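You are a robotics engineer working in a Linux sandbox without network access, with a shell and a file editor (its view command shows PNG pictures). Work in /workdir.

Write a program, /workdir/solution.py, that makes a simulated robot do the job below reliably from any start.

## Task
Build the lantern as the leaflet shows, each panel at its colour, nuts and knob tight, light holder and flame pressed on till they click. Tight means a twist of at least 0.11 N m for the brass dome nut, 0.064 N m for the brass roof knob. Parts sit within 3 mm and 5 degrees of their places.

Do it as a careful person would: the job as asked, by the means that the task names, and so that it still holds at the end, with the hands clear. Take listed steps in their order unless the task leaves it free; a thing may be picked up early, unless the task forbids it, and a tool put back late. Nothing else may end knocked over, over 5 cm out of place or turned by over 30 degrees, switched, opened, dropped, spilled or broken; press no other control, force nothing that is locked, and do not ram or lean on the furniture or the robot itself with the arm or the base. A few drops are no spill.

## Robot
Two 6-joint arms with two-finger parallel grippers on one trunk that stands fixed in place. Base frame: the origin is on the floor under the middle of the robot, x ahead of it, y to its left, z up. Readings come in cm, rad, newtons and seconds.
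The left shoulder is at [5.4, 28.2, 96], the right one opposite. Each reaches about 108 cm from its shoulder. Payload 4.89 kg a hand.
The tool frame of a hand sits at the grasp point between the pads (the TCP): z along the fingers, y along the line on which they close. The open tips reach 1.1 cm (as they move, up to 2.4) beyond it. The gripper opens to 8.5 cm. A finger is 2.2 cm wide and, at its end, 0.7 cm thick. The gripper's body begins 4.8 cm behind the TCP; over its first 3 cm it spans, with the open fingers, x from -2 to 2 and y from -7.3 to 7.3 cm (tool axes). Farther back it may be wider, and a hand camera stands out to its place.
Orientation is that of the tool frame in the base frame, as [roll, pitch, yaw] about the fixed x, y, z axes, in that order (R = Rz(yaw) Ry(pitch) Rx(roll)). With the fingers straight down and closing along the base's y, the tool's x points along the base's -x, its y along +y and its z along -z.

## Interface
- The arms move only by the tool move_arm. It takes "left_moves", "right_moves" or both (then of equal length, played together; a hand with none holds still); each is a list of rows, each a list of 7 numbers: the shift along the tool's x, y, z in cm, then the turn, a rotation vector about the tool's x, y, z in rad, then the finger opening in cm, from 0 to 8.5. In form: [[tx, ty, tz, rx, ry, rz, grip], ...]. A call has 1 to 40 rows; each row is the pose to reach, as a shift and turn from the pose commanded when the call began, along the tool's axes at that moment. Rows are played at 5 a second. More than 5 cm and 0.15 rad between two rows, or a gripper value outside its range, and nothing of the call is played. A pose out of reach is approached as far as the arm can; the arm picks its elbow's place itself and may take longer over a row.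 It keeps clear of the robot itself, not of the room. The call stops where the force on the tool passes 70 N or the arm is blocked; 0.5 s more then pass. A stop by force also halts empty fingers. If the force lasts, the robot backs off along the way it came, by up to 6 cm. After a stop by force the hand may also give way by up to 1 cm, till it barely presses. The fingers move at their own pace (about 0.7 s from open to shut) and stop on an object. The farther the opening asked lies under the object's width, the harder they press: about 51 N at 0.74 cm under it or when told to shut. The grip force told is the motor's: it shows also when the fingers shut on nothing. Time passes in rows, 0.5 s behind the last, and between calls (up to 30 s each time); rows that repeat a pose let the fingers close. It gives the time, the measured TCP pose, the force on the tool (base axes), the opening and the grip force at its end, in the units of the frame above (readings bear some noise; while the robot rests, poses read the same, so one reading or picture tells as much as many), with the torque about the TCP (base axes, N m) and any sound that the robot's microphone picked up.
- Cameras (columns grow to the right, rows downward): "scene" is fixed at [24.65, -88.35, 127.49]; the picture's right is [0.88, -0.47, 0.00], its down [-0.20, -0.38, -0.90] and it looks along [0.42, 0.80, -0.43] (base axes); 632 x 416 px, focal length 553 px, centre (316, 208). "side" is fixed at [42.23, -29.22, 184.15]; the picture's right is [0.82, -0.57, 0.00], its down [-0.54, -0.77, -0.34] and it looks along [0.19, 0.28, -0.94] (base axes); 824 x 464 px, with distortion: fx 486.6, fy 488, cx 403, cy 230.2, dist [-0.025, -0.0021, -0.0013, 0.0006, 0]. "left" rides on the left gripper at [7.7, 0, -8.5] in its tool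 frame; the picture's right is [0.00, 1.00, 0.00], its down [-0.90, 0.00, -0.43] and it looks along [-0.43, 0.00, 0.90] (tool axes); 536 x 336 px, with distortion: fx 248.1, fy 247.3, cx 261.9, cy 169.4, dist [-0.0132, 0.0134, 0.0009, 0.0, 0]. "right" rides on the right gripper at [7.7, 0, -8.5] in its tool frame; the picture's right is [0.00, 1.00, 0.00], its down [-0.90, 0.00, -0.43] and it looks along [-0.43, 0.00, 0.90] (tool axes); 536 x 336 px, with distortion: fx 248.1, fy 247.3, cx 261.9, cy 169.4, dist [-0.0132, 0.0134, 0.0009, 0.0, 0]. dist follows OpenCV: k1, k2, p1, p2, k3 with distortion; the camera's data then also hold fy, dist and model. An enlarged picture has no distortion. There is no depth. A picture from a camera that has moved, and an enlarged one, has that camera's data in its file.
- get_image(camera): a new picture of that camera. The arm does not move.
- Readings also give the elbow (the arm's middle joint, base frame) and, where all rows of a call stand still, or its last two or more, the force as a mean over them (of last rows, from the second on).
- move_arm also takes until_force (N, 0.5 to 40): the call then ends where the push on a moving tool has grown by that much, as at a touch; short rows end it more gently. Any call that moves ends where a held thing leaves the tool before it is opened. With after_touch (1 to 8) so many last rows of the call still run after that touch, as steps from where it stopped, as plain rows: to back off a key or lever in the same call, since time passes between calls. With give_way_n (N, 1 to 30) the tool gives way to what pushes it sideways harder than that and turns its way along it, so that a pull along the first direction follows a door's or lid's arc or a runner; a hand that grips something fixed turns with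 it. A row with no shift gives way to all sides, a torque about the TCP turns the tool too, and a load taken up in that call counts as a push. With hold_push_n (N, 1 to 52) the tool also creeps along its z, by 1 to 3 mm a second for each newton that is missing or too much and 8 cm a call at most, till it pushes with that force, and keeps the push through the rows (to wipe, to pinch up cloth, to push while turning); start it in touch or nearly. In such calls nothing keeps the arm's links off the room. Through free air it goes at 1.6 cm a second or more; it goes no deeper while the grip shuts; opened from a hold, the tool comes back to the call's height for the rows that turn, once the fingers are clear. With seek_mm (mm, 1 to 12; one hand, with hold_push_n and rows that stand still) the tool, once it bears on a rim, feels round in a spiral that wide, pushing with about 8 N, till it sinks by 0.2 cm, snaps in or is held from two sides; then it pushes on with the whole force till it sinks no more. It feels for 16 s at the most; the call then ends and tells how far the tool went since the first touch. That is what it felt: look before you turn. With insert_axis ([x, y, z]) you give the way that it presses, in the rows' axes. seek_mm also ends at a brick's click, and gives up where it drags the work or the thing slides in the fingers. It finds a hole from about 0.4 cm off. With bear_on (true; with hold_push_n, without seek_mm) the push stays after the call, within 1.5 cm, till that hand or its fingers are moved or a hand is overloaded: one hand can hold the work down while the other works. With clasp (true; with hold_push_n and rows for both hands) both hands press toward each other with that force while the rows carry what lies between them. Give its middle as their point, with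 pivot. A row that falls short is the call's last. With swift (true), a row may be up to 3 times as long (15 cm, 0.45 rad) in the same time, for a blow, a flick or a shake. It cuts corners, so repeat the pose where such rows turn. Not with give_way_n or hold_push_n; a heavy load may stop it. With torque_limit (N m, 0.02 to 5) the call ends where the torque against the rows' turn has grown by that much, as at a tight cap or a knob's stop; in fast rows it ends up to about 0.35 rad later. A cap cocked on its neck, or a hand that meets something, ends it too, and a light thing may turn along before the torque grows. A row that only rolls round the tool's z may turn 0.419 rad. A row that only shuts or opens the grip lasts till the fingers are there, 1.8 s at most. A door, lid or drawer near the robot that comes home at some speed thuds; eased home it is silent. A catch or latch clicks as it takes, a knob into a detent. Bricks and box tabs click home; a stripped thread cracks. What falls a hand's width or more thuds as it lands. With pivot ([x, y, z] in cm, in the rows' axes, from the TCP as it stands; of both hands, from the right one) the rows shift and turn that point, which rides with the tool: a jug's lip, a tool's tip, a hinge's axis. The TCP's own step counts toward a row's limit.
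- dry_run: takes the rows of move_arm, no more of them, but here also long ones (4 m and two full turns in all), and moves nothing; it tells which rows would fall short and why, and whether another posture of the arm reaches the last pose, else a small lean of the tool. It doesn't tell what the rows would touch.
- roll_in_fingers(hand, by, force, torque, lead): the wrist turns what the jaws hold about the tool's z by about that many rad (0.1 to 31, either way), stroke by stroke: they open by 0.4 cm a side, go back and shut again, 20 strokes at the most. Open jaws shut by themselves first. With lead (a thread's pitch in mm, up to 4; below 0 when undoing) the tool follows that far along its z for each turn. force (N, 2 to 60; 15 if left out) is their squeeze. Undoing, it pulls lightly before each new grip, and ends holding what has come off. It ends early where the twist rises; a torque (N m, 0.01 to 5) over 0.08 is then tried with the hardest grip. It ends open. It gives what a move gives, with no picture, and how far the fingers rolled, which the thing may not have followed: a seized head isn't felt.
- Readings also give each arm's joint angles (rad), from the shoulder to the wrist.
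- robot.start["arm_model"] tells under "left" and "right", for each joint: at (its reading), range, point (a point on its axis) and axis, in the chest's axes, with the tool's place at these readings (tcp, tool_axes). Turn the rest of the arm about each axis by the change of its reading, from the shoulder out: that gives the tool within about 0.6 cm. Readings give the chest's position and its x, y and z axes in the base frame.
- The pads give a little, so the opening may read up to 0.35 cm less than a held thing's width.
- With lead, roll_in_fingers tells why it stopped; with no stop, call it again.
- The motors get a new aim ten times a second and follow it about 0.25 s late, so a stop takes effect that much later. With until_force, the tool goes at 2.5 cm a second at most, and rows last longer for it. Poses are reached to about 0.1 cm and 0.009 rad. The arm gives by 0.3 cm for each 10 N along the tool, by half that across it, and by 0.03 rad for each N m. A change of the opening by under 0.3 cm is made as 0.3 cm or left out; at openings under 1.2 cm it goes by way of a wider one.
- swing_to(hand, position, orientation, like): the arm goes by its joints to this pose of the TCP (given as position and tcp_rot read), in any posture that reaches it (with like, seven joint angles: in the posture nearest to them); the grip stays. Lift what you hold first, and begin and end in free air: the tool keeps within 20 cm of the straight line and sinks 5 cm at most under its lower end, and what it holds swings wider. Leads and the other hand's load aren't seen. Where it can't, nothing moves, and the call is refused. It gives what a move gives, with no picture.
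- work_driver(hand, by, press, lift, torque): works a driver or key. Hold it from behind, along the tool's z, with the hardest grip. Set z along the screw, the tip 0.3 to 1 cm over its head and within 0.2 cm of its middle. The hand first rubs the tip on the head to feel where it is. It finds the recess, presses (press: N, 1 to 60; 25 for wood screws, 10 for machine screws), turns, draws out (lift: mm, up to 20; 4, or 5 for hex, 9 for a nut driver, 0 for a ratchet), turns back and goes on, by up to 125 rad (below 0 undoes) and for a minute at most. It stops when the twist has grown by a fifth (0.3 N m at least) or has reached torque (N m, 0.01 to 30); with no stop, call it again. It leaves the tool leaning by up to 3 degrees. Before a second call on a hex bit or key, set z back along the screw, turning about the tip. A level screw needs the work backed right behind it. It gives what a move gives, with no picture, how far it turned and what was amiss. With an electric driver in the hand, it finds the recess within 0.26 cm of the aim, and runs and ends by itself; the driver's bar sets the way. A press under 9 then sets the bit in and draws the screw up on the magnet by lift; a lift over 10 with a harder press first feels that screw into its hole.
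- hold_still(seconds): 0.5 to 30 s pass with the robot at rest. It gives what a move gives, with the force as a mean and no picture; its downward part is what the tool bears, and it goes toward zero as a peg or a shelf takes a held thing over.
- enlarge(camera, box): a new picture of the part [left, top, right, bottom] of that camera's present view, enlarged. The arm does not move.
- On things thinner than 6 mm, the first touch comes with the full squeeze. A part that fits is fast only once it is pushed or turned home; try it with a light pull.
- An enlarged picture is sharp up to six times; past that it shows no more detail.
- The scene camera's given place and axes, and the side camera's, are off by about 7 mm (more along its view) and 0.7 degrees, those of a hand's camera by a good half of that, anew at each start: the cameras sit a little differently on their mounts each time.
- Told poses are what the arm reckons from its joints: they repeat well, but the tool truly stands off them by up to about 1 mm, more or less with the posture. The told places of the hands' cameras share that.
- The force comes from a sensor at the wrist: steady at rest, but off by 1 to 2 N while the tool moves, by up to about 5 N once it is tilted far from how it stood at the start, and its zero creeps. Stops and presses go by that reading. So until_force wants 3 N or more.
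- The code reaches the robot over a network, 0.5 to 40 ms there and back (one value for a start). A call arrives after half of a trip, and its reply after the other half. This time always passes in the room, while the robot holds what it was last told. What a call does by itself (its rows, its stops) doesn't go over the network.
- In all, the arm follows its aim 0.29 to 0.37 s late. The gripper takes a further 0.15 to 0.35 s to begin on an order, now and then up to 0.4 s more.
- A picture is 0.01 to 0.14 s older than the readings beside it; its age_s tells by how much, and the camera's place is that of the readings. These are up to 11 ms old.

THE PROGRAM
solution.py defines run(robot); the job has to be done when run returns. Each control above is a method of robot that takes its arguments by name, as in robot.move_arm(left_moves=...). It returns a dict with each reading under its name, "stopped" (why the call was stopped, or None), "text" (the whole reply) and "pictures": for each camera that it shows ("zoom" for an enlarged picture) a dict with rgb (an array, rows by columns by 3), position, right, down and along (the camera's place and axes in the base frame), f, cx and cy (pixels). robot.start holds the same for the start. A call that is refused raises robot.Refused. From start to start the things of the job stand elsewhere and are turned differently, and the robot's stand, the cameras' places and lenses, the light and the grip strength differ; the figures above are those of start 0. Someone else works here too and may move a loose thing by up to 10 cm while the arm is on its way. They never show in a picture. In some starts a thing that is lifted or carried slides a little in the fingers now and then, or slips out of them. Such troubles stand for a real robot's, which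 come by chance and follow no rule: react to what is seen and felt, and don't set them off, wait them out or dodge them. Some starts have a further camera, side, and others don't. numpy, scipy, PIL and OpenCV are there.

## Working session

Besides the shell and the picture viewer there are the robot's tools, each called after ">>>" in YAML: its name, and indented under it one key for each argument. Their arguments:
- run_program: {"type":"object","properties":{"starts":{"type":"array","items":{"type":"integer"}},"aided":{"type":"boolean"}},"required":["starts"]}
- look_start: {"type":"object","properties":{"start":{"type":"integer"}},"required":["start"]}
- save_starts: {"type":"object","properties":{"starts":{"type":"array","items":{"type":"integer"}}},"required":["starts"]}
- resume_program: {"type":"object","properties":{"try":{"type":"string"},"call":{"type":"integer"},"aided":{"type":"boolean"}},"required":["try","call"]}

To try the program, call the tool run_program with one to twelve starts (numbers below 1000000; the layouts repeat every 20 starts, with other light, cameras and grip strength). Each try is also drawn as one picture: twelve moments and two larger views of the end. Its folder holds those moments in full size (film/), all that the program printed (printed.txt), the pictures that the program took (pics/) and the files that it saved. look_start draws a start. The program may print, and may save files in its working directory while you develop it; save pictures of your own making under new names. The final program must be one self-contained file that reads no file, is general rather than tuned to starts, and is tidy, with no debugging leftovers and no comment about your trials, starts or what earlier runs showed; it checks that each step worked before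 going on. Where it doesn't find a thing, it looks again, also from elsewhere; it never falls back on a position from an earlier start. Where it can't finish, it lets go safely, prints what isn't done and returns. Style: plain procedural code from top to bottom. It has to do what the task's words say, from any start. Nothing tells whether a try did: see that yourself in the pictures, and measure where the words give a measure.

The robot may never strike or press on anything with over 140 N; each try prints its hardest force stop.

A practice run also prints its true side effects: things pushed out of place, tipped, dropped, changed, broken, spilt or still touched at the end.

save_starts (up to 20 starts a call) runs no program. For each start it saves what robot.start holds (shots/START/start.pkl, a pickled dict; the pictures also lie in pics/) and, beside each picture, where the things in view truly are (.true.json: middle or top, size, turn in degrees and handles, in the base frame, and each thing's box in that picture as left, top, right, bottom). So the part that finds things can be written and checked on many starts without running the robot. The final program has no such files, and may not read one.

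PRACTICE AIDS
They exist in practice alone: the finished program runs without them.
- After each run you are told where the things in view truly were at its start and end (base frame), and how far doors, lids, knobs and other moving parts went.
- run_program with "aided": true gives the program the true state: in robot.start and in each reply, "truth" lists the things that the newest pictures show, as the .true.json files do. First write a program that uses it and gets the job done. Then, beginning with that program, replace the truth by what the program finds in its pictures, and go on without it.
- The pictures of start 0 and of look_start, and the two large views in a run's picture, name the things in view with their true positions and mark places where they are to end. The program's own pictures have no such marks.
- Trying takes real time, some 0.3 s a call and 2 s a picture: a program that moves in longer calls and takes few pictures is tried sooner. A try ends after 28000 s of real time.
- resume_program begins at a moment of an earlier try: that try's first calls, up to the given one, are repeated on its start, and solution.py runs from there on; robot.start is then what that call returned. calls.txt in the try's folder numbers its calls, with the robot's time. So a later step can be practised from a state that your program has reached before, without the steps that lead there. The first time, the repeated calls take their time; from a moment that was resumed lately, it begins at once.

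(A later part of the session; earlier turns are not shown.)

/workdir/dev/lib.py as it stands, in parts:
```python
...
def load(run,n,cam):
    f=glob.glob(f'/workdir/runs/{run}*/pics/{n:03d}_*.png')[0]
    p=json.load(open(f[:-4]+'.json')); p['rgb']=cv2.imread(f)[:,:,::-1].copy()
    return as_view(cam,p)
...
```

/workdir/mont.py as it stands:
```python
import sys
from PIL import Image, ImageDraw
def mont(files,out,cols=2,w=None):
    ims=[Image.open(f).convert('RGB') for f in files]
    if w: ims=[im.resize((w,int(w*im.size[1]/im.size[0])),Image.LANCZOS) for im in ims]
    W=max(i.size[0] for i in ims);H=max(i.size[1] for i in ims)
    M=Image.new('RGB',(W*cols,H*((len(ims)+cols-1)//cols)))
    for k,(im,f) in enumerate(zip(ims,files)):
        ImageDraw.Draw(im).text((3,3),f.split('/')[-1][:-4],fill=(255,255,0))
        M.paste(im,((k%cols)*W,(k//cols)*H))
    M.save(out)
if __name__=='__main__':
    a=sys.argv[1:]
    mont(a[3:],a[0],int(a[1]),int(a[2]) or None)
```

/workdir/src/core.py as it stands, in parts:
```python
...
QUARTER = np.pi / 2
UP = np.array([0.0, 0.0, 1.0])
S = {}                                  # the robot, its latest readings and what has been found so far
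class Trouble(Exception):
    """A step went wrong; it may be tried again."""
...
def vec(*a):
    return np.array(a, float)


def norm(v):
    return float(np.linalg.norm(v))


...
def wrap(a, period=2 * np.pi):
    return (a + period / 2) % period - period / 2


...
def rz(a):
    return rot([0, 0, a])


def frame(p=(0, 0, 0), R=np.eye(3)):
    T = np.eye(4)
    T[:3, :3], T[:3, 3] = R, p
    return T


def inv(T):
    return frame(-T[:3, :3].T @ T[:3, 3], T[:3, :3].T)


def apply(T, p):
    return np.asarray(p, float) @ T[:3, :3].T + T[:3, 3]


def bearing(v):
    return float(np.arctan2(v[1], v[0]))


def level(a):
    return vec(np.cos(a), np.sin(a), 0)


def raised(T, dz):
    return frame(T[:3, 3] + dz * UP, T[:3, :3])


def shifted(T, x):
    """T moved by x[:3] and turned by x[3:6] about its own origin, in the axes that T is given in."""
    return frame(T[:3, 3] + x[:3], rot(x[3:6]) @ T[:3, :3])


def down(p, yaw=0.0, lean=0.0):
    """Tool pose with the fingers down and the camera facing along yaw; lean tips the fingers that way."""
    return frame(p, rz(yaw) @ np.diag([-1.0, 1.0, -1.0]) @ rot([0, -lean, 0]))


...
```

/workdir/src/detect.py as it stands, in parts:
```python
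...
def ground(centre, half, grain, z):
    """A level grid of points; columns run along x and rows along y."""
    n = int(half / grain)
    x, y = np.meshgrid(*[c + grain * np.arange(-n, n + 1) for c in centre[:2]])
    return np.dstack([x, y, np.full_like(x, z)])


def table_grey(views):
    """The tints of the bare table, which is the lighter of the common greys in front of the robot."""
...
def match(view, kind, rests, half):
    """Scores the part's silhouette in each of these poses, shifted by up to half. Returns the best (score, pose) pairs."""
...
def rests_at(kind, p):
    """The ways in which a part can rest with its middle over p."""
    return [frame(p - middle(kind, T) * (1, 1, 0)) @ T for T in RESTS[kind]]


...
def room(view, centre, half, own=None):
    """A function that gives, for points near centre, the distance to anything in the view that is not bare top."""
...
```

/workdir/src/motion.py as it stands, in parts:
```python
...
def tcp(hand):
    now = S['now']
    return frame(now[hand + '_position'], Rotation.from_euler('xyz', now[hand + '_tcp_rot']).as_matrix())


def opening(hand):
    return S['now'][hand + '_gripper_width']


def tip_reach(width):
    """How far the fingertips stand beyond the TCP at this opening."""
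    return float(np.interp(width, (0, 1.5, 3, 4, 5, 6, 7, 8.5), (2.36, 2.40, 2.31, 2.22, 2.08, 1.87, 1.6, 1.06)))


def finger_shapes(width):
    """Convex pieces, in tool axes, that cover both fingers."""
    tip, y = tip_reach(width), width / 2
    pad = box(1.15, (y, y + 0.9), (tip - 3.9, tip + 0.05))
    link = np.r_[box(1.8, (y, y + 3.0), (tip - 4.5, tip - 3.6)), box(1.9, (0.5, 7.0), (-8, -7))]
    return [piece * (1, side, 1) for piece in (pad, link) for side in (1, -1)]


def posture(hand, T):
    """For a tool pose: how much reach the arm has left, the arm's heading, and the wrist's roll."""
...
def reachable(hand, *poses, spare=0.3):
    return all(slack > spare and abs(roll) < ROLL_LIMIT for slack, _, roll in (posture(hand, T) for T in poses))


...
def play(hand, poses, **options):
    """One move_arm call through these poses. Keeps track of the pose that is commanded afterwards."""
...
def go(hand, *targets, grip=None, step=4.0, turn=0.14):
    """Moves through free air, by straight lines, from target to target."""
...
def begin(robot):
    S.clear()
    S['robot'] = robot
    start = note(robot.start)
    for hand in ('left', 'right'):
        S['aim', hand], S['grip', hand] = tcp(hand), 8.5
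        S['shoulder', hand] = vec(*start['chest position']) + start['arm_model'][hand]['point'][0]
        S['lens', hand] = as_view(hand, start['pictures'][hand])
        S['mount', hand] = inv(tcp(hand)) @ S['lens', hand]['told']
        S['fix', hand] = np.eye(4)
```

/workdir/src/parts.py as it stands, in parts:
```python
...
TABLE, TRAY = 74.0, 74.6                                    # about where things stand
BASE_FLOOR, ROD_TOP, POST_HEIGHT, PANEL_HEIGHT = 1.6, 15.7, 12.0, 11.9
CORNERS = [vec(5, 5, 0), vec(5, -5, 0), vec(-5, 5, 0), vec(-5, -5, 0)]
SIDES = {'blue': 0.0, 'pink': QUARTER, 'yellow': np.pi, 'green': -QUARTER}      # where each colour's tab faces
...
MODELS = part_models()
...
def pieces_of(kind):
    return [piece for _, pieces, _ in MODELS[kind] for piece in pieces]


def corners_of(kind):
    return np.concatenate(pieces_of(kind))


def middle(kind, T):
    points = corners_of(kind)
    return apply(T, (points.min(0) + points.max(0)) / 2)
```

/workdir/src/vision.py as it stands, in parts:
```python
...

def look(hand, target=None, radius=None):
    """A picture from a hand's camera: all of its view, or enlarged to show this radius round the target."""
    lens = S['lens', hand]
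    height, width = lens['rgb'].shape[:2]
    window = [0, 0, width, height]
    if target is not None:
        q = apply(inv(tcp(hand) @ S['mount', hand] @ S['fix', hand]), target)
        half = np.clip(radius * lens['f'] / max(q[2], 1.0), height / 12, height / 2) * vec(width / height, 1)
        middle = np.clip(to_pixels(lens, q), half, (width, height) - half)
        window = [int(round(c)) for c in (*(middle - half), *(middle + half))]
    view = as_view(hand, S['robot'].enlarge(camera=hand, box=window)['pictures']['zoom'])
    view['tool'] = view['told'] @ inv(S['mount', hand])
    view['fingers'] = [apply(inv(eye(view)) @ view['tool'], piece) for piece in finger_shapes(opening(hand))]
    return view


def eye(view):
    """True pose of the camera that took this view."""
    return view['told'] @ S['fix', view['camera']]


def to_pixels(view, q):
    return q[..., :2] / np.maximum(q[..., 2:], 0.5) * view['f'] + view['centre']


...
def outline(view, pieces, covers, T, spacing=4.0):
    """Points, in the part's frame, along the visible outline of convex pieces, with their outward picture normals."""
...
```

View /tmp/a.png

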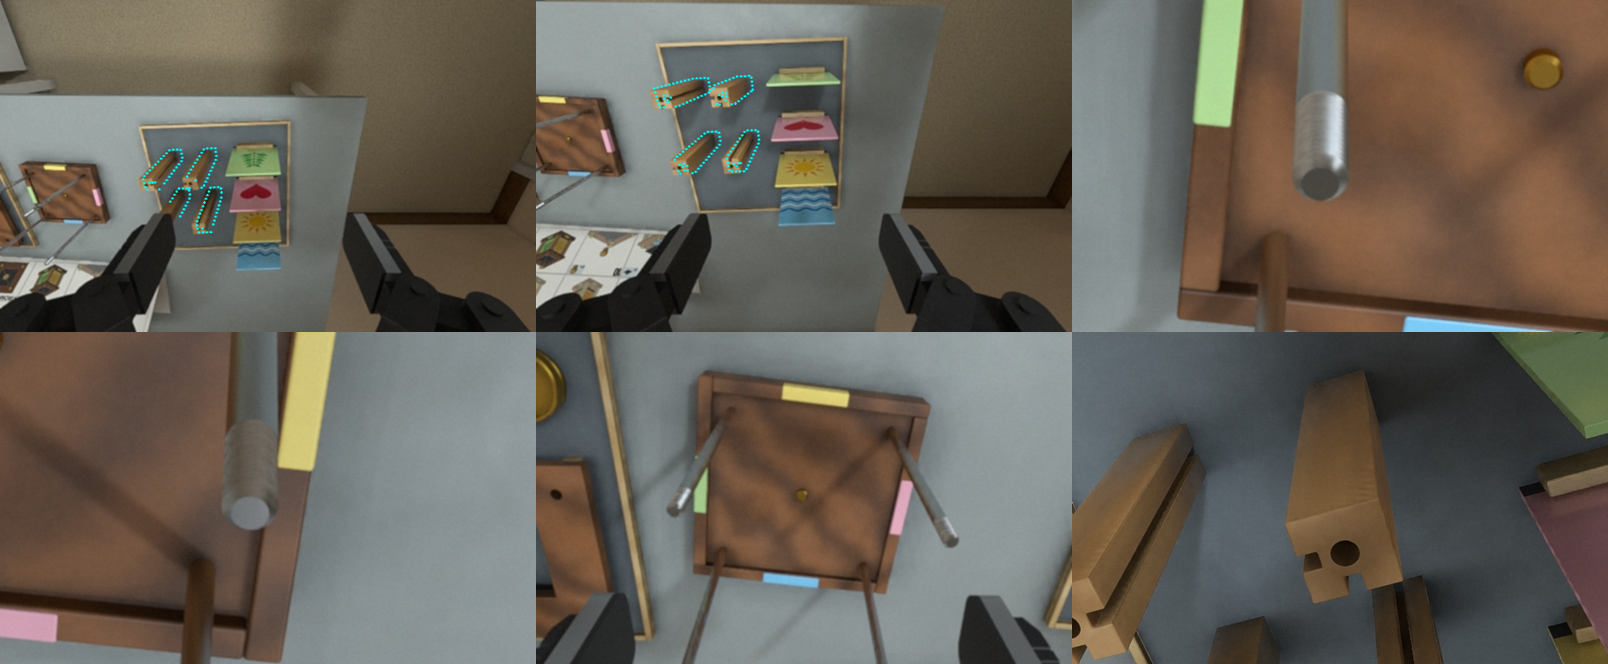

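```bash
cd /workdir && ls src dev && wc -l src/*
```

```text
dev:
d1.py
g1.py
g2.py
g3.py
kin.py
lib.py
x1.py
x2.py
x3.py
x4.py

src:
core.py
detect.py
motion.py
parts.py
vision.py
   91 src/core.py
  123 src/detect.py
  114 src/motion.py
   70 src/parts.py
  192 src/vision.py
  590 total
```

```bash
cd /workdir && cat > src/handle.py <<'E'


# ---------------------------------------------------------------- getting about

HAND = [((-1.9, -4.5, -4.0), (1.9, 4.5, -1.3)), ((-2.0, -7.3, -10.0), (2.0, 7.3, -4.0)), ((-5.4, -3.0, -11.7), (0, 3.0, -8.0)),
        ((0, -2.0, -11.3), (9.5, 2.0, -8.0)), ((-5.0, -5.0, -30.0), (5.0, 5.0, -10.0))]     # boxes in tool axes


def at_height(T, z):
    return raised(T, z - T[2, 3])


def within_reach(hand, T):
    """T with the fingers tipped away from the shoulder as far as it takes to get there."""
    axis = np.cross(level(bearing(T[:3, 3] - S['shoulder', hand])), UP)
    tipped = [shifted(T, np.r_[0, 0, 0, a * axis]) for a in np.arange(0, 0.8, 0.05)]
    return next((M for M in tipped if posture(hand, M)[0] > 0.6), T)


def safe_height(hand, T):
    """The TCP height at which the hand, turned like T, and its load pass over everything."""
    hang = 2.4
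    if S['held', hand]:
        kind, H = S['held', hand]
        hang = max(hang, T[2, 3] - apply(T @ H, corners_of(kind))[:, 2].min())
    return S['skyline'] + 1.3 + hang


def above(hand, T):
    return within_reach(hand, at_height(T, max(T[2, 3], safe_height(hand, T))))


def rise(hand):
    top = above(hand, S['aim', hand])
    if top[2, 3] > S['aim', hand][2, 3] + 0.2:
        go(hand, top)


def travel(hand, T, grip=None):
    """Up, across and down to T."""
    rise(hand)
    top = above(hand, T)
    go(hand, top, grip=grip)
    if top[2, 3] > T[2, 3] + 0.01:
        go(hand, T)


def park(hand):
    travel(hand, down((52, 38 if hand == 'left' else -48, 108)))


def lower(hand, distance, force=4.0, step=0.3):
    """Goes straight down until something is felt. Returns how much of the distance is left."""
    goal = S['aim', hand][2, 3] - distance
    while S['aim', hand][2, 3] > goal + 0.01:
        start = S['aim', hand]
        n = int(np.ceil((start[2, 3] - goal) / step))
        if play(hand, [at_height(start, z) for z in np.linspace(start[2, 3], goal, n + 1)[1:41]], until_force=force)['stopped']:
            break
    return tcp(hand)[2, 3] - goal


def set_fingers(hand, width):
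    S['grip', hand] = width
    play(hand, [S['aim', hand]] * 3)


def let_go(hand, spare=1.2):
    set_fingers(hand, min(8.5, opening(hand) + spare))
    S['held', hand] = None


def tall_things():
    """Points on what the hand's body has to stay clear of."""
    heights = np.arange(0, S['skyline'] - TABLE, 1.0)
    points = [apply(S['base'], [c + z * UP for c in CORNERS for z in heights])]
    points += [apply(S['base'], piece) for piece in S['built']]
    points.append(np.array([S['leaflet'] + (z / 2, y, z) for y in range(-22, 23, 2) for z in range(0, 28, 2)]))
    if 'roof' in S['loose']:
        points.append(apply(S['loose']['roof'], corners_of('roof')))
    return np.concatenate(points)


def hand_room(G, points):
    q = apply(inv(G), points)
    return min(np.linalg.norm(np.maximum(0, np.maximum(low - q, q - high)), axis=1).min() for low, high in HAND)


# ---------------------------------------------------------------- looking for things

LOOSE, FIRM = (0.6, 0.6, 0.5, 0.06, 0.06, 0.25), (0.3, 0.3, 0.15, 0.01, 0.01, 0.03)        # expected errors of a pose


def size_of(kind):
    return norm(np.ptp(corners_of(kind), axis=0)) / 2


def look_twice(hand, over, sights, yaw=0.0):
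    """Close views of the (point, radius) sights from above this place, at two turns of the wrist that end at yaw."""
    poses = [down(over, a) for a in (yaw - np.sign(wrap(yaw - 0.3)) * QUARTER, yaw)]
    views = []
    for T in poses:
        travel(hand, above(hand, T))
        views += [look(hand, point, radius) for point, radius in sights]
    return views


def lookouts(hand):
    """Tool poses from which a hand's camera surveys its side of the table."""
    x, y = S['leaflet'][:2] - (14.5, 0) if 'leaflet' in S else (76, -12)
    if hand == 'left':
        places = [(x - 13, y + 32, 110), (x - 20, y + 22, 110), (x - 4, y + 34, 104), (x - 18, y + 44, 108), (x - 12, y + 6, 106)]
    elif 'leaflet' in S:
        places = [(x - 8, y - 27, 104), (x - 17, y - 36, 106), (x + 2, y - 32, 100), (x - 14, y - 6, 106), (x - 12, y + 16, 104)]
    else:
        places = [(62, -14, 110), (72, -20, 104), (58, -30, 112), (62, 0, 108)]
    return [within_reach(hand, down(p)) for p in places]


def is_loose(kind, T):
    """False for what belongs to the lantern already, and for the drawings on the leaflet behind it."""
    if kind == 'base':
        return True
    p = middle(kind, T)
    on_leaflet = p[0] > S['leaflet'][0] - 1.5 and abs(p[1] - S['leaflet'][1]) < 24
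    return not on_leaflet and np.abs(apply(inv(S['base']), p)[:2]).max() > 7.5


def examine(hand, kind, guess):
    """Measures a part from close by. Returns its pose and the views, or None if it is not there."""
    p = middle(kind, guess)
    views = look_twice(hand, p, [(p, size_of(kind) + 2.2)])
    floor = p * (1, 1, 0) + apply(guess, corners_of(kind))[:, 2].min() * UP
    found = []
    for rests in ([T for T in rests_at(kind, floor) if (T[2, 2] > 0.5) == upright] for upright in (True, False)):
        matches = match(views[-1], kind, rests, 1.8) if rests else []
        if matches:
            found.append(measure(kind, max(matches, key=lambda m: m[0])[1], views, LOOSE, (0.8, 0.6, 0.4, 0.25, 0.15, 0.08, 0.05)))
    share, T = max(found, key=lambda f: f[0], default=(0, None))
    return (T, views) if share > 0.5 else None


def spot(hand, kind):
    """Yields likely places of a loose part, looking from one place after another."""
    for least in (0.55, 0.35):
        for T in lookouts(hand):
            travel(hand, T, grip=None if S['held', hand] else 8.5)
            view = look(hand)
            S.setdefault(('grey', hand), table_grey([view]))
            found = [(score, P) for score, P in detect(view, kind, T[:3, 3] + (8, 0, 0), 30) if is_loose(kind, P)]
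            yield from [P for score, P in found if score > least][:3]


def locate(hand, kind):
    for guess in spot(hand, kind):
        result = examine(hand, kind, guess)
        if result:
            return result
    raise Trouble('the %s is not to be found' % kind)


def calibrate(hand, kind):
    """Finds how the hand's camera really sits, from views of one part all round. Returns that part's pose."""
    for guess in spot(hand, kind):
        target = middle(kind, guess)
        ahead = bearing(target - S['shoulder', hand])
        views = []
        for yaw, lean in ((1.5, 0), (1.2, 0.4), (0, 0.45), (-1.2, 0.4), (-1.5, 0), (0, 0)):
            T = down(target, ahead + yaw, lean)
            T[:3, 3] -= T[:3, 2] * (safe_height(hand, T) + 0.5 - target[2]) / np.cos(lean)
            travel(hand, within_reach(hand, T))
            views.append(look(hand, target, size_of(kind) + 0.5))
        floor = guess[2, 3] * UP + target * (1, 1, 0)
        matches = match(views[-1], kind, [T for T in rests_at(kind, floor) if T[2, 2] > 0.5], 2.0)
        start = max(matches, key=lambda m: m[0], default=(0, guess))[1]
        x, share = fit(MODELS[kind], lambda x, view: inv(view['told'] @ shifted(np.eye(4), x)) @ shifted(start, np.r_[x[6:9], 0, 0, x[9]]),
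                       [0.4] * 3 + [0.01] * 3 + [1.0, 1.0, 0.3, 0.15], views, (1.4, 1.2, 1.0, 0.8, 0.6, 0.4, 0.25, 0.15, 0.1, 0.06))
        if share > 0.5:
            S['fix', hand] = shifted(np.eye(4), x)
            return shifted(start, np.r_[x[6:9], 0, 0, x[9]])
    raise Trouble('the %s is not to be found' % kind)


# ---------------------------------------------------------------- taking things

# Where a standing part is gripped: its width there, and the height of the fingertips over its foot.
GRIPS = {'holder': (4.5, 0.3), 'light': (3.8, 1.2), 'flame': (1.28, 0.3), 'post': (2.2, 9.0), 'frame': (3.81, -0.2),
         'nut': (1.75, 0.3), 'roof': (2.36, 2.9), 'knob': (2.2, 1.3), **dict.fromkeys(SIDES, (0.3, 9.2))}
# Where a part on its side is gripped: how far from its foot, and the lean of the fingers.
SIDE_GRIPS = {'flame': (1.1, 0.26), 'nut': (1.1, 0.26), 'knob': (1.7, 0.26)}


def tips_at(p, yaw, lean, width):
    """The tool pose that puts the middle of the fingertips at p."""
    return down(p, yaw, lean) @ frame((0, 0, -tip_reach(width)))


def ways_to_grip(kind, T):
    width, height = GRIPS[kind]
    if T[2, 2] < 0.5:
        along, lean = SIDE_GRIPS[kind]
        p = apply(T, along * UP)
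        p[2] = apply(T, corners_of(kind))[:, 2].min() + 0.12 + 1.1 * np.sin(lean)
        return [(tips_at(p, bearing(-T[:3, 2]) + a, lean, width), abs(a) * 3) for a in (0, 0.1, -0.1, 0.2, -0.2)]
    yaw, p = bearing(T[:3, 0]), apply(T, height * UP)
    if kind == 'frame':
        ways = [(p + 5.1 * level(yaw + a), yaw + a + b) for a in SIDES.values() for b in (QUARTER, -QUARTER)]
    else:
        ways = [(p, yaw + a) for a in (SIDES.values() if kind in ('post', 'roof') else np.arange(24) * np.pi / 12)]
    return [(tips_at(q, a, 0, width), 0.05 * abs(wrap(a))) for q, a in ways]


def choose_grip(hand, kind, T, views):
    """The grip with the most room for the fingers and the hand. Returns its tool pose and the opening to come with."""
    width, tall = GRIPS[kind][0], tall_things()
    ways = [(G, cost) for G, cost in ways_to_grip(kind, T) if reachable(hand, G, raised(G, 3)) and hand_room(G, tall) > 0.6]
    if not ways:
        raise Trouble('the %s lies where the hand cannot take it' % kind)
    tips = apply(ways[0][0], (0, 0, 2.3))
    rooms = [room(view, middle(kind, T) * (1, 1, 0) + (tips[2] + 0.3) * UP, size_of(kind) + 3, (kind, T)) for view in views]
    options = []
    for G, cost in ways:
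        for spare in (1.4, 0.7):
            prints = apply(G, [(x, side * (width + spare + y) / 2, 2.3) for x in (-1.1, -0.4, 0.4, 1.1) for y in (0, 1.4) for side in (1, -1)])
            clear = np.mean([min(0.7, distance(prints).min()) for distance in rooms])
            options.append((clear + 0.4 * spare - cost, G, width + spare))
    return max(options, key=lambda option: option[0])[1:]


def take(hand, kind, T, views):
    """Grips a part that was just measured, and lifts it a little."""
    G, width = choose_grip(hand, kind, T, views)
    rest = 0.8 + apply(T, corners_of(kind))[:, 2].max() - apply(G, (1.1, 0, 2.4))[2]
    travel(hand, raised(G, rest), grip=width)
    sight = [look(hand, apply(G, (0, 0, 2)), min(size_of(kind), 5) + 1)]
    share, now = measure(kind, T, sight, (0.3, 0.3, 0.02, 0.005, 0.005, 0.03))
    if share < 0.4 or norm(now[:3, 3] - T[:3, 3]) > 0.3:
        raise Trouble('the %s is no longer where it was seen' % kind)
    T, G = now, frame(middle(kind, now) - middle(kind, T)) @ G
    go(hand, raised(G, rest))
    if lower(hand, rest) > 0.35:
        raise Trouble('something is in the way of the fingers at the %s' % kind)
    set_fingers(hand, 0.0)
    if abs(opening(hand) - GRIPS[kind][0] + 0.1) > 0.35:
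        raise Trouble('the fingers did not close on the %s' % kind)
    H = inv(tcp(hand)) @ T
    H[1, 3] -= apply(inv(tcp(hand)), G[:3, 3])[1]
    S['held', hand] = kind, H
    S['loose'].pop(kind, None)
    go(hand, raised(S['aim', hand], 1.5))


def check_hold(hand):
    """Measures how the load sits in the fingers now."""
    kind, H = S['held', hand]
    if opening(hand) < GRIPS[kind][0] - 0.5:
        S['held', hand] = None
        raise Trouble('the %s slipped out of the fingers' % kind)
    view = look(hand, middle(kind, tcp(hand) @ H), size_of(kind) + 0.6, past_load=False)
    pivot = frame((0, 0, 1.5))
    x, share = fit(MODELS[kind], lambda x, view: inv(eye(view)) @ view['tool'] @ shifted(pivot, x) @ inv(pivot) @ H,
                   (0.1, 0.05, 0.1, 0.01, 0.04, 0.02), [view])
    if share < 0.35:
        raise Trouble('the %s does not sit in the fingers as it should' % kind)
    S['held', hand] = kind, shifted(pivot, x) @ inv(pivot) @ H
    return S['held', hand][1]


def free_place(hand, kind, lean):
    """A tool pose in which the load stands on a bare piece of top, where the right hand can take it from above."""
    H, tall = S['held', hand][1], tall_things()
    for lookout in lookouts(hand) if hand == 'right' else lookouts(hand)[::-1]:
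        travel(hand, lookout)
        centre = lookout[:3, 3] * (1, 1, 0) + (0, 0, TRAY)
        distance = room(look(hand), centre, 24)
        spots = ground(centre, 16, 1.0, TRAY).reshape(-1, 3)
        spots, clear = spots[distance(spots) > 2.8], distance(spots)[distance(spots) > 2.8]
        options = []
        for yaw in np.pi + np.r_[0.5:1.6:0.2, -0.5:-1.6:-0.2] if lean else [0.0]:
            G = down((0, 0, 0), yaw, lean)
            G[:3, 3] -= apply(G @ H, (0, 0, 0))
            under = [distance(spots + d * level(yaw)) - r for d, r in ((3.5, 3.0), (12.5, 3.2))] if lean else []
            options += [(c, frame(p) @ G, p) for p, c in zip(spots, np.min([clear - 2.8, np.full(len(spots), 1.5)] + under, 0)) if c > 0]
        for _, G, p in sorted(options, key=lambda option: 0.03 * norm(option[2] - centre) - option[0])[:600]:
            again = down(p + 11 * UP)
            if reachable(hand, G, raised(G, 12), spare=1.0) and reachable('right', again, spare=2.5) and \
                    min(hand_room(G, tall) - 1.5, np.linalg.norm((tall - p)[:, :2], axis=1).min() - 6) > 0:
                return G
    raise Trouble('there is no free place to stand the %s' % kind)


def stand(hand, kind):
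    """Stands the load on a free place, upright. Returns where."""
    H = check_hold(hand)
    lean = max(-1.05, -np.arccos(np.clip(-H[2, 2], -1, 1))) if H[2, 2] > -0.9 else 0.0
    G = free_place(hand, kind, lean)
    travel(hand, raised(G, 1.2))
    check_hold(hand)
    if lower(hand, 2.4, 3.0, 0.2) < 0.1:
        raise Trouble('there is nothing under the %s' % kind)
    place = (tcp(hand) @ H)[:3, 3]
    let_go(hand)
    go(hand, raised(S['aim', hand] @ frame((0, 0, -3.5)), 0.5))
    return frame(place)


def fetch(kind):
    """Gets a part into the right hand, upright."""
    T, views = locate('right', kind)
    if T[2, 2] < 0.5:
        take('right', kind, T, views)
        T, views = examine('right', kind, stand('right', kind)) or (None, None)
        if T is None or T[2, 2] < 0.5:
            raise Trouble('the %s did not stay standing' % kind)
    take('right', kind, T, views)
E
cat > src/steps.py <<'E'


# ---------------------------------------------------------------- the lantern

def lantern_yaw():
    return bearing(S['base'][:3, 0])


def on_base(z, xy=(0, 0, 0)):
    return S['base'] @ frame(xy + z * UP)


def flatten(T):
    return frame(T[:3, 3], rz(bearing(T[:3, 0])))


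def find_base():
    S['base'] = flatten(locate('right', 'base')[0])


def sight(kind, place, radius, yaw):
    """Measures a part of the lantern from two sides; place() says where it should be."""
    for attempt in range(3):
        expected = place()
        views = look_twice('right', on_base(0)[:3, 3], [(middle(kind, expected), radius)], yaw)
        share, T = measure(kind, expected, views, FIRM)
        if share > 0.45 and (attempt or norm(T[:3, 3] - expected[:3, 3]) < 0.4):
            return flatten(T)
        find_base()
    raise Trouble('the %s on the lantern is not to be seen' % kind)


def hover(foot, yaw, gap):
    """Brings the foot of a round load to gap above this point."""
    H = check_hold('right')
    G = down((0, 0, 0), yaw)
    G[:3, 3] = foot + gap * UP - apply(G @ H, (0, 0, 0))
    travel('right', raised(G, 1.0))
    lower('right', 1.0)


def press(force, rows=12):
    return play('right', [S['aim', 'right']] * rows, hold_push_n=force)


def put_holder():
    fetch('holder')
    S['base'] = sight('base', lambda: on_base(0), 10, lantern_yaw())
    hover(on_base(2.2)[:3, 3], lantern_yaw(), 0.5)
    lower('right', 1.3, 5.0, 0.15)
    press(45)
    go('right', raised(S['aim', 'right'], 0.0))
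    let_go('right')
    rise('right')


def put_light():
    fetch('light')
    T = sight('holder', lambda: on_base(BASE_FLOOR), 4, lantern_yaw())
    hover(T[:3, 3] + 1.38 * UP, lantern_yaw(), 0.4)
    lower('right', 1.8, 4.0, 0.2)
    let_go('right')
    rise('right')


def put_flame():
    fetch('flame')
    T = sight('light', lambda: on_base(2.15), 3.5, lantern_yaw())
    hover(T[:3, 3] + 3.05 * UP, lantern_yaw(), 0.4)
    lower('right', 1.4, 5.0, 0.15)
    press(45)
    let_go('right')
    rise('right')


def prepare(robot):
    begin(robot)
    S.update(skyline=TABLE + ROD_TOP, built=[], loose={})
    park('left')
    S['base'] = calibrate('right', 'base')
    S['leaflet'] = S['base'][:3, 3] + (14.5, 0, 0)
E
python3 - <<'E'
p='/workdir/src/vision.py'
s=open(p).read()
s=s.replace("def look(hand, target=None, radius=None):","def look(hand, target=None, radius=None, past_load=True):")
s=s.replace("""    view['fingers'] = [apply(inv(eye(view)) @ view['tool'], piece) for piece in finger_shapes(opening(hand))]
""","""    hiding = finger_shapes(opening(hand))
    if past_load and S['held', hand]:
        kind, H = S['held', hand]
        hiding += [apply(H, piece) for piece in pieces_of(kind)]
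    view['fingers'] = [apply(inv(eye(view)) @ view['tool'], piece) for piece in hiding]
""")
open(p,'w').write(s)
p='/workdir/src/motion.py'
s=open(p).read()
s=s.replace("S['aim', hand], S['grip', hand] = tcp(hand), 8.5","S['aim', hand], S['grip', hand], S['held', hand] = tcp(hand), 8.5, None")
open(p,'w').write(s)
E
cat > dev/wrap.py <<'E'


# ==== dev instrumentation
import pickle, traceback, time, re, base64, zlib
LOG=[]; CALLS=[0]; KEEP=[]
np.set_printoptions(suppress=True,linewidth=220,precision=2)
def L(*a): LOG.append('%4d %6.1f '%(CALLS[0],S.get('now',{}).get('time',0))+' '.join(str(x) for x in a))
class Spy:
    def __init__(s,r): s.r=r; s.start=r.start; s.Refused=r.Refused; s.truth={}
    def __getattr__(s,n):
        f=getattr(s.r,n)
        def g(**k):
            CALLS[0]+=1; rep=f(**k)
            if 'truth' in rep: s.last=rep['truth']
            if n not in('enlarge',):
                opt={a:b for a,b in k.items() if not a.endswith('_moves')}
                h='left' if 'left_moves' in k or k.get('hand')=='left' else 'right'
                if 'time' in rep: S['now']=rep
                extra=[l for l in rep['text'].split('\n') if not re.match(r'(left|right)_|time|chest|camera|picture',l) and l.strip()]
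                if opt or extra or rep.get('stopped'):
                    L('  ',n[:4],h[0],opt,np.array(rep.get(h+'_position',0)),'F',np.array(rep.get(h+'_force',0)).round(1),'w',rep.get(h+'_gripper_width'),'|',' '.join(extra)[:400])
            return rep
        return g
def _overlay(view,model,T):
    im=np.ascontiguousarray(view['rgb'].clip(0,255).astype('u1'))
    hands=[apply(inv(T),c) for c in view.get('fingers',[])]
    for name,pieces,covers in model:
        P,N=outline(view,pieces,covers+hands,T,7)
        for u in to_pixels(view,apply(T,P)): cv2.circle(im,(int(round(u[0]*16)),int(round(u[1]*16))),12,(0,255,255),-1,cv2.LINE_AA,4)
    return im
_fit=fit; NF=[0]
def fit(model,place,spread,views,*a,**k):
    x,share=_fit(model,place,spread,views,*a,**k); NF[0]+=1
    kind=next((n for n,m in MODELS.items() if m[0][1] is model[0][1]),'x')
    L('  fit#%d'%NF[0],kind,len(views),'share %.2f'%share,np.round(x,3).tolist())
    cv2.imwrite('f%03d_%s.jpg'%(NF[0],kind),np.hstack([_overlay(v,model,place(x,v))[:330] for v in views[-3:]])[:,:,::-1])
    return x,share
def _pose(T): return '%s yaw %.1f tilt %.1f'%(T[:3,3],np.degrees(bearing(T[:3,0])),np.degrees(np.arccos(np.clip(T[2,2],-1,1))))
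def _near(kind,T):
    l=[t for t in getattr(S['robot'],'last',[]) if isinstance(t,dict) and {'light':'tea light'}.get(kind,kind) in t['name']] if 'last' in S['robot'].__dict__ else []
    if not l: return ''
    m=middle(kind,T); t=min(l,key=lambda t:norm(vec(*t['centre'])-m))
    return 'TRUE %s %s z%s yaw %s'%(t['centre'],t.get('tilt',''),t['foot_top_z'],t['yaw'])
_measure=measure
def measure(kind,*a,**k):
    share,T=_measure(kind,*a,**k); L('  measured',kind,_pose(T),_near(kind,T)); return share,T
_detect=detect
def detect(view,kind,*a,**k):
    r=_detect(view,kind,*a,**k); L('  detect',kind,' '.join('%.2f(%.0f,%.0f)%s'%(s,*middle(kind,T)[:2],'L'*int(T[2,2]<.5)) for s,T in r[:5])); return r
def _traced(n):
    f=globals()[n]
    def g(*a,**k):
        L(n,*[x for x in a if isinstance(x,(str,int))])
        try: r=f(*a,**k)
        except Trouble as e: L('!!',n,e); raise
        if isinstance(r,np.ndarray) and r.shape==(4,4): L('  ->',n,_pose(r))
        return r
    globals()[n]=g
for _n in list(globals()):
    if _n.startswith('put_') or _n in('calibrate','take','stand','free_place','check_hold','sight','find_base','hand_over','draw_near'): _traced(_n)
def checkpoint(name):
    L('CHECKPOINT',name)
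    pickle.dump({k:v for k,v in S.items() if k not in('robot','now')}|{'calls':CALLS[0]},open('ck_%s.pkl'%name,'wb'))
def restore(robot,blob):
    S.clear(); S.update(pickle.loads(zlib.decompress(base64.b64decode(blob)))); CALLS[0]=S.pop('calls'); S['robot']=robot; S['now']=robot.start
def run(robot):
    t0=time.time()
    try: main(Spy(robot))
    except Exception as e:
        L(traceback.format_exc()); print('FAILED',traceback.format_exc()[-600:])
    print('calls',CALLS[0],'cpu %.0f'%time.process_time(),'real %.0f'%(time.time()-t0))
    open('log.txt','w').write('\n'.join(LOG)+'\n')
E
cat > build.sh <<'E'
#!/bin/bash
# build.sh [dev main file]
cd /workdir; SRC="src/core.py src/motion.py src/vision.py src/parts.py src/detect.py src/handle.py src/steps.py"
if [ -n "$1" ]; then cat $SRC dev/wrap.py $1 > solution.py; else cat $SRC > solution.py; fi
python3 -m py_compile solution.py && (python3 -m pyflakes solution.py 2>/dev/null | head; wc -l solution.py)
E
chmod +x build.sh
cat > dev/m1.py <<'E'

def main(robot):
    prepare(robot); checkpoint('prep')
    put_holder(); checkpoint('holder')
    put_light(); checkpoint('light')
    put_flame(); checkpoint('flame')
E
./build.sh dev/m1.py
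```

```text
1068 solution.py
```

>>> run_program:
  starts: [0]
  aided: true

```text
start 0: the program ran to its end; ended at 39 s after 24 calls; force stops 0; side effects: none; picture: runs/007_start0/film.png
truly, at the start (base frame, cm): lantern base middle [74.2, -12.2, 81.9], turned -93.0 degrees; grooved corner post middle [64.6, 19.3, 80.6], turned -84.0 degrees; yellow sun panel middle [75.8, 30.4, 80.5], turned -84.0 degrees; grooved corner post middle [65.2, 12.3, 80.6], turned 6.0 degrees; green leaf panel middle [62.2, 29.1, 80.5], turned -84.0 degrees; grooved corner post middle [73.5, 20.1, 80.6], turned 96.0 degrees; blue wave panel middle [82.5, 31.1, 80.5], turned -84.0 degrees; grooved corner post middle [74.2, 13.2, 80.6], turned -84.0 degrees; pink heart panel middle [69.0, 29.7, 80.5], turned -84.0 degrees; battery tea light middle [69.5, -37.5, 76.1], turned -92.0 degrees; lantern top frame middle [81.4, -33.8, 76.1], turned -92.0 degrees; lantern roof middle [81.0, -48.3, 77.0], turned -92.0 degrees; brass dome nut middle [61.2, -21.6, 74.9], turned -169.0 degrees; brass dome nut middle [62.9, -33.3, 75.5], turned -92.0 degrees; brass dome nut middle [62.7, -38.3, 75.5], turned -92.0 degrees; brass dome nut middle [67.7, -43.1, 75.5], turned -150.0 degrees
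truly, at the end (base frame, cm): lantern base middle [74.2, -12.2, 81.9], turned -93.0 degrees; grooved corner post middle [64.6, 19.3, 80.6], turned -84.0 degrees; yellow sun panel middle [75.8, 30.4, 80.5], turned -84.0 degrees; grooved corner post middle [65.2, 12.3, 80.6], turned 6.0 degrees; green leaf panel middle [62.2, 29.1, 80.5], turned -84.0 degrees; grooved corner post middle [73.5, 20.1, 80.6], turned 96.0 degrees; blue wave panel middle [82.5, 31.1, 80.5], turned -84.0 degrees; grooved corner post middle [74.2, 13.2, 80.6], turned -84.0 degrees; pink heart panel middle [69.0, 29.7, 80.5], turned -84.0 degrees; battery tea light middle [69.5, -37.4, 76.1], turned -92.0 degrees; lantern top frame middle [81.4, -33.8, 76.1], turned -92.0 degrees; lantern roof middle [81.0, -48.3, 77.0], turned -92.0 degrees; brass dome nut middle [61.2, -21.6, 74.9], turned -169.0 degrees; brass dome nut middle [62.9, -33.3, 75.5], turned -92.0 degrees; brass dome nut middle [62.7, -38.3, 75.5], turned -92.0 degrees; brass dome nut middle [67.7, -43.1, 75.5], turned -150.0 degrees
FAILED , line 1066, in main
    put_holder(); checkpoint('holder')
    ~~~~~~~~~~^^
  File "solution.py", line 1044, in g
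    try: r=f(*a,**k)
           ~^^^^^^^^
  File "solution.py", line 956, in put_holder
    fetch('holder')
    ~~~~~^^^^^^^^^^
  File "solution.py", line 909, in fetch
    take('right', kind, T, views)
    ~~~~^^^^^^^^^^^^^^^^^^^^^^^^^
  File "solution.py", line 1044, in g
    try: r=f(*a,**k)
           ~^^^^^^^^
  File "solution.py", line 832, in take
    raise Trouble('the %s is no longer where it was seen' % kind)
<run_path>.Trouble: the holder is no longer where it was seen

calls 24 cpu 6 real 42
```

```bash
cd /workdir && cut -c1-260 runs/007_start0/log.txt | head -24; python3 mont.py /tmp/a.png 1 1300 runs/007_start0/f00*.jpg
```

```text
   1    1.7    move l {} [ 52.    38.05 108.01] F [ 0.8 -0.4  0. ] w 8.53 | left joints allow a turn about the tool's z of: [2.793, -3.142]
   1    1.7 calibrate right base
   2    3.4    move r {} [ 61.97 -13.95 109.98] F [-0.3 -0.4  0. ] w 8.53 | right joints allow a turn about the tool's z of: [2.793, -3.316]
   3    3.4   detect base 0.76(75,-12)
   4   11.9    move r {} [ 74.54 -12.19  93.9 ] F [-0.7 -0.2  0.1] w 8.53 | right joints allow a turn about the tool's z of: [4.712, -1.222]
   6   14.0    move r {} [ 74.87 -20.05  93.92] F [-0.2  0.4  1.6] w 8.53 | right joints allow a turn about the tool's z of: [4.538, -1.396]
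   8   17.5    move r {} [ 66.36 -15.76  93.9 ] F [-1.2 -1.3  1. ] w 8.53 | right joints allow a turn about the tool's z of: [3.142, -2.793]
  10   21.0    move r {} [68.98 -6.63 93.9 ] F [-1.1 -1.  -0.9] w 8.53 | right joints allow a turn about the tool's z of: [1.745, -4.189]
  12   23.1    move r {} [ 74.5  -12.24  93.91] F [-0.3  0.1  0.1] w 8.53 | right joints allow a turn about the tool's z of: [1.745, -4.363]
  14   26.2    move r {} [ 74.51 -12.24  93.91] F [-0.2 -0.2  0.4] w 8.53 | right joints allow a turn about the tool's z of: [3.142, -2.793]
  15   26.2   fit#1 base 6 share 0.83 [-0.045, -0.221, -0.553, -0.002, 0.002, 0.002, -0.267, -0.009, 0.034, -0.053]
  15   26.2   -> calibrate [ 74.28 -12.26  74.03] yaw -3.1 tilt 0.0
  15   26.2 CHECKPOINT prep
  15   26.2 put_holder
  16   29.6    move r {} [ 66.3  -39.27 103.97] F [-0.1  0.1 -0.1] w 8.53 | right joints allow a turn about the tool's z of: [3.142, -2.793]
  17   29.6   detect holder 0.87(70,-29)
  18   33.0    move r {} [ 69.87 -29.38  93.38] F [-0.4 -0.3  0.2] w 8.53 | right joints allow a turn about the tool's z of: [4.538, -1.396]
  20   36.2    move r {} [ 69.87 -29.4   93.38] F [-0.5 -0.3  0.1] w 8.53 | right joints allow a turn about the tool's z of: [2.967, -2.967]
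  21   36.2   fit#2 holder 2 share 0.58 [-0.029, 0.078, -0.226, 0.019, 0.01, -0.01]
  21   36.2   measured holder [ 69.85 -29.57  74.37] yaw -0.6 tilt 1.2 
  21   36.2 take right holder
  22   37.4    move r {} [ 69.85 -29.5   93.38] F [ 0.   0.  -0.1] w 5.93 | right joints allow a turn about the tool's z of: [2.967, -2.967]
  23   39.0    move r {} [ 69.84 -29.56  78.96] F [-0.3  0.   0.4] w 5.93 | right joints allow a turn about the tool's z of: [2.967, -2.967]
  24   39.0   fit#3 holder 1 share 0.02 [0.095, -0.063, 0.0, -0.0, 0.0, 0.0]
```

View /tmp/a.png

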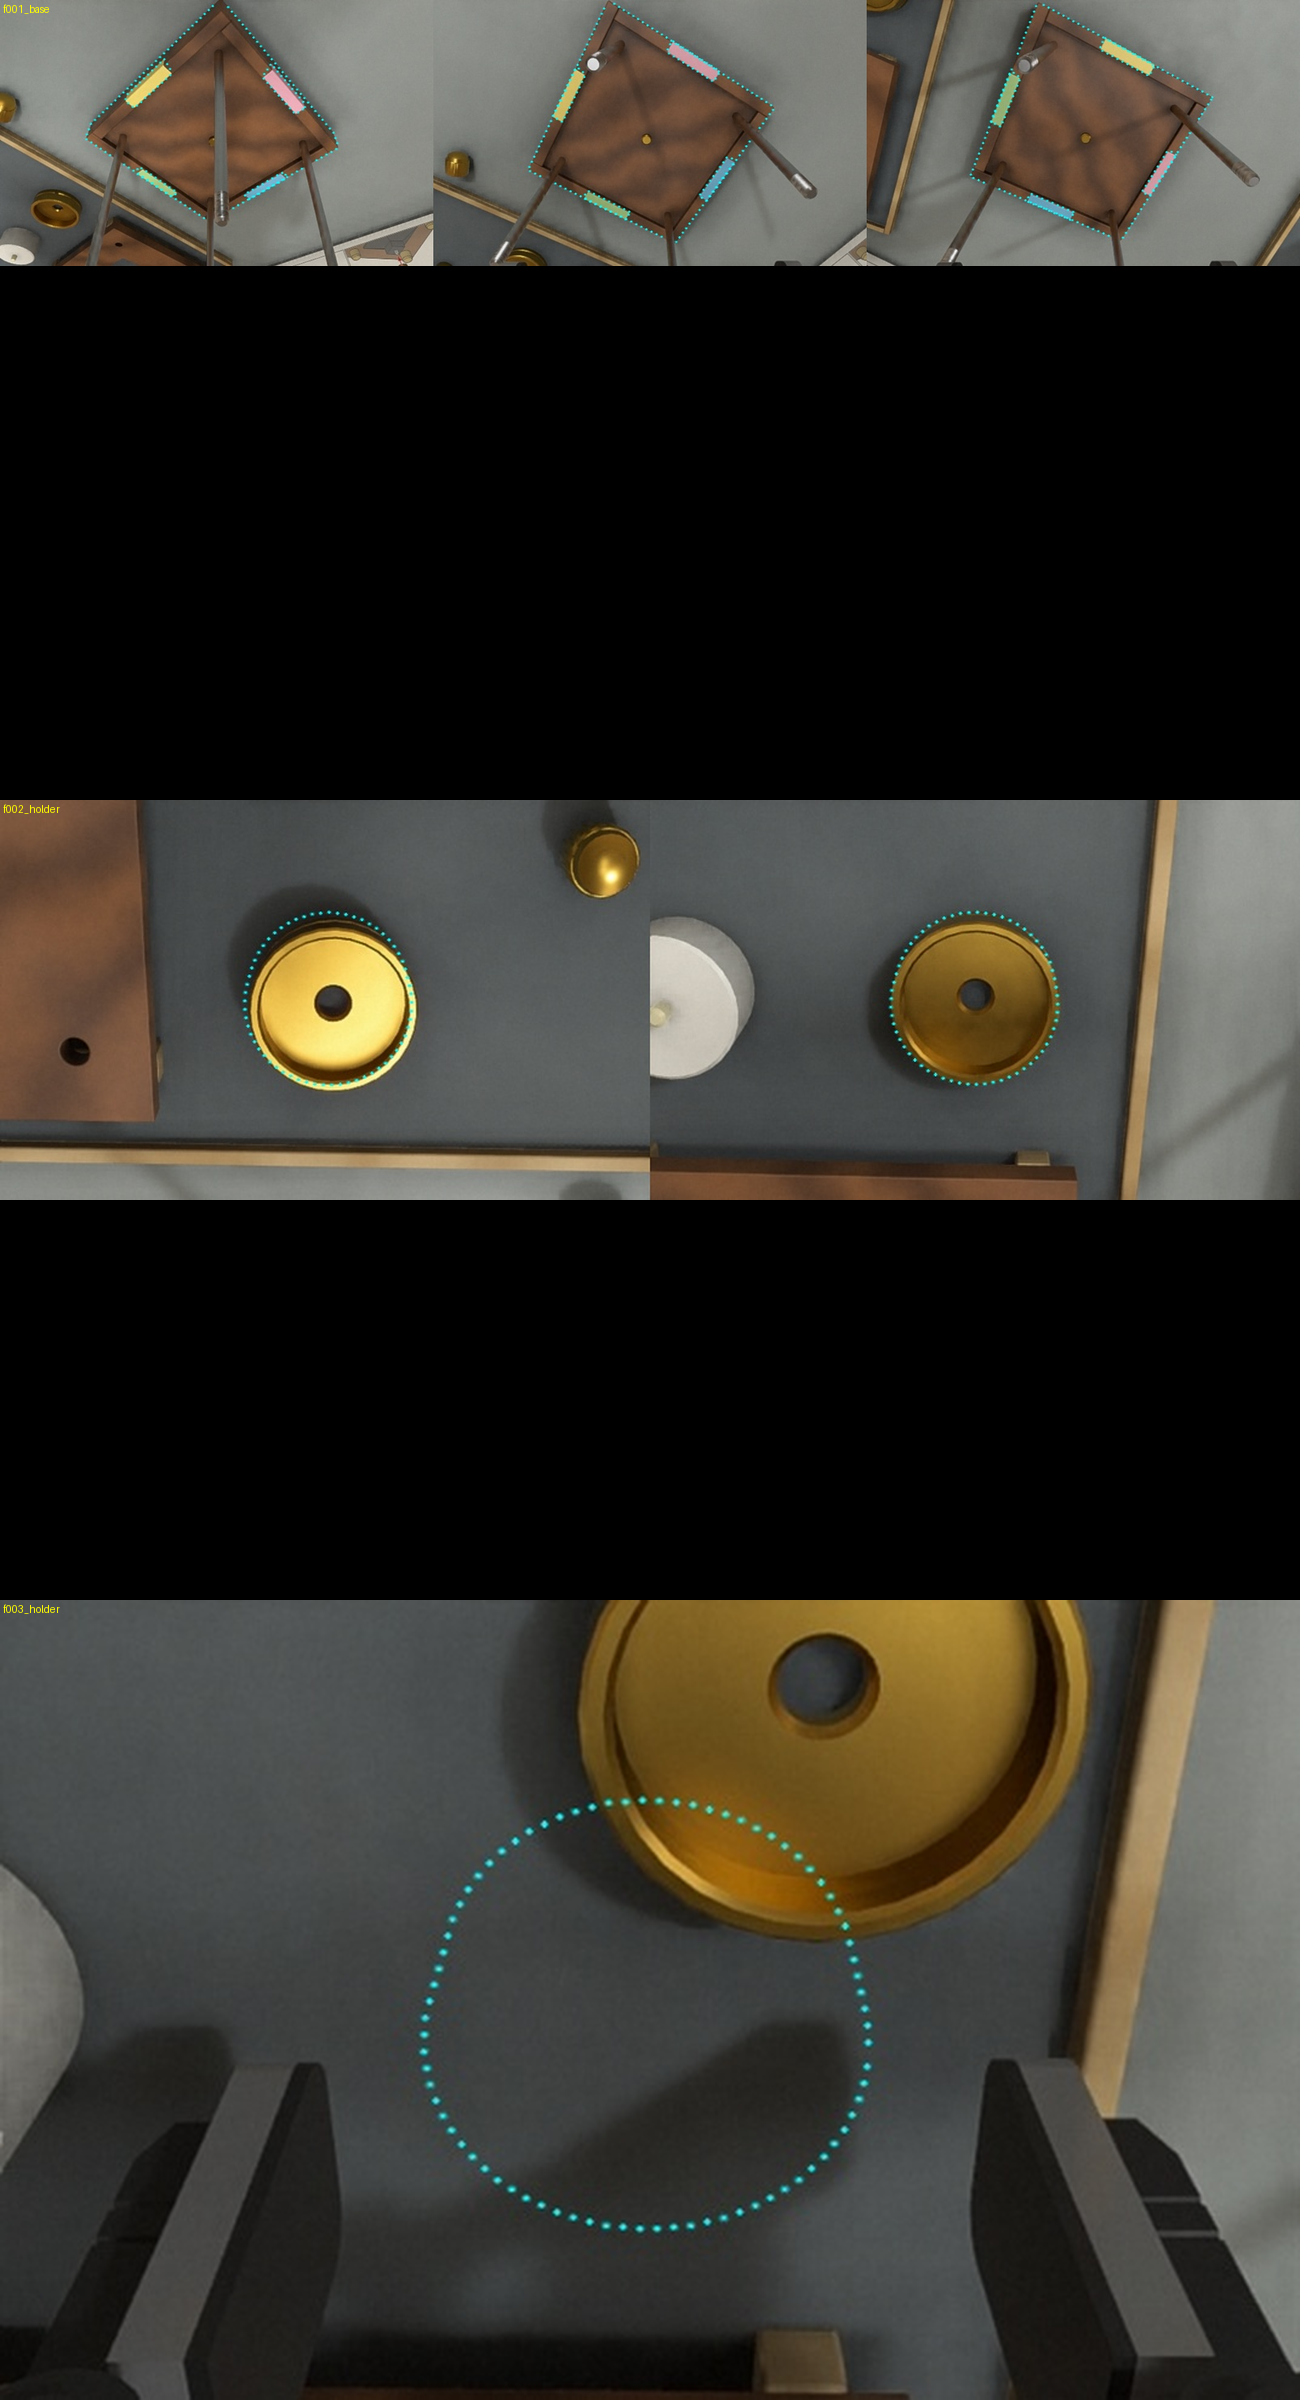

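```bash
cd /workdir && cat > show.py <<'E'
"""show.py run fit# ... : overlays of these fits -> /tmp/a.png"""
import sys,glob,cv2,numpy as np,os
d=glob.glob('/workdir/runs/'+sys.argv[1]+'*')[0]; T=[]
for a in sys.argv[2:]:
    if a[0]=='p': f=glob.glob(d+'/pics/%03d_*.png'%int(a[1:]))[0]
    else: f=glob.glob(d+'/f%03d_*.jpg'%int(a))[0]
    im=cv2.imread(f)
    for k in range(max(1,im.shape[1]//530)):
        t=np.zeros((330,536,3),'u1'); c=im[:330,k*(im.shape[1]//max(1,im.shape[1]//530)):][:,:536]; t[:c.shape[0],:c.shape[1]]=c
        cv2.putText(t,os.path.basename(f)[:-4],(3,16),0,.55,(0,255,255),1); T.append(t)
C=min(3,len(T)); T+=[T[0]*0]*(-len(T)%C)
M=np.vstack([np.hstack(T[i:i+C]) for i in range(0,len(T),C)]); s=float(os.environ.get('Z',.8))
cv2.imwrite('/tmp/a.png',cv2.resize(M,None,fx=s,fy=s,interpolation=cv2.INTER_AREA))
E
python3 - <<'E'
p='/workdir/dev/wrap.py'
s=open(p).read()
s=s.replace("r'(left|right)_|time|chest|camera|picture'","r'(left|right)(_| joints allow)|time|chest|camera|picture'")
s=s.replace("print('FAILED',traceback.format_exc()[-600:])","print('FAILED',traceback.format_exc()[-200:])")
open(p,'w').write(s)
p='/workdir/src/handle.py'
s=open(p).read()
s=s.replace('''    """Gets a part into the right hand, upright."""
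''','''    """Gets a part into the right hand, upright."""
    if S['held', 'right']:
        return
''')
open(p,'w').write(s)
p='/workdir/src/steps.py'
s=open(p).read()
s=s.replace('''def prepare(robot):''','''def back_off(hand):
    """Takes a hand out of the way; it opens unless it carries something."""
    if not S['held', hand] and S['grip', hand] < opening(hand):
        let_go(hand)
    rise(hand)


def persist(step, *arguments):
    """Does a step, and starts it again when it goes wrong."""
    for tries_left in range(5, -1, -1):
        try:
            return step(*arguments)
        except Trouble:
            if not tries_left:
                raise
            back_off('right')
            back_off('left')


def prepare(robot):''')
open(p,'w').write(s)
E
cat > dev/m1.py <<'E'

def main(robot):
    prepare(robot); checkpoint('prep')
    persist(put_holder); checkpoint('holder')
    persist(put_light); checkpoint('light')
    persist(put_flame); checkpoint('flame')
E
./build.sh dev/m1.py
```

```text
1089 solution.py
```

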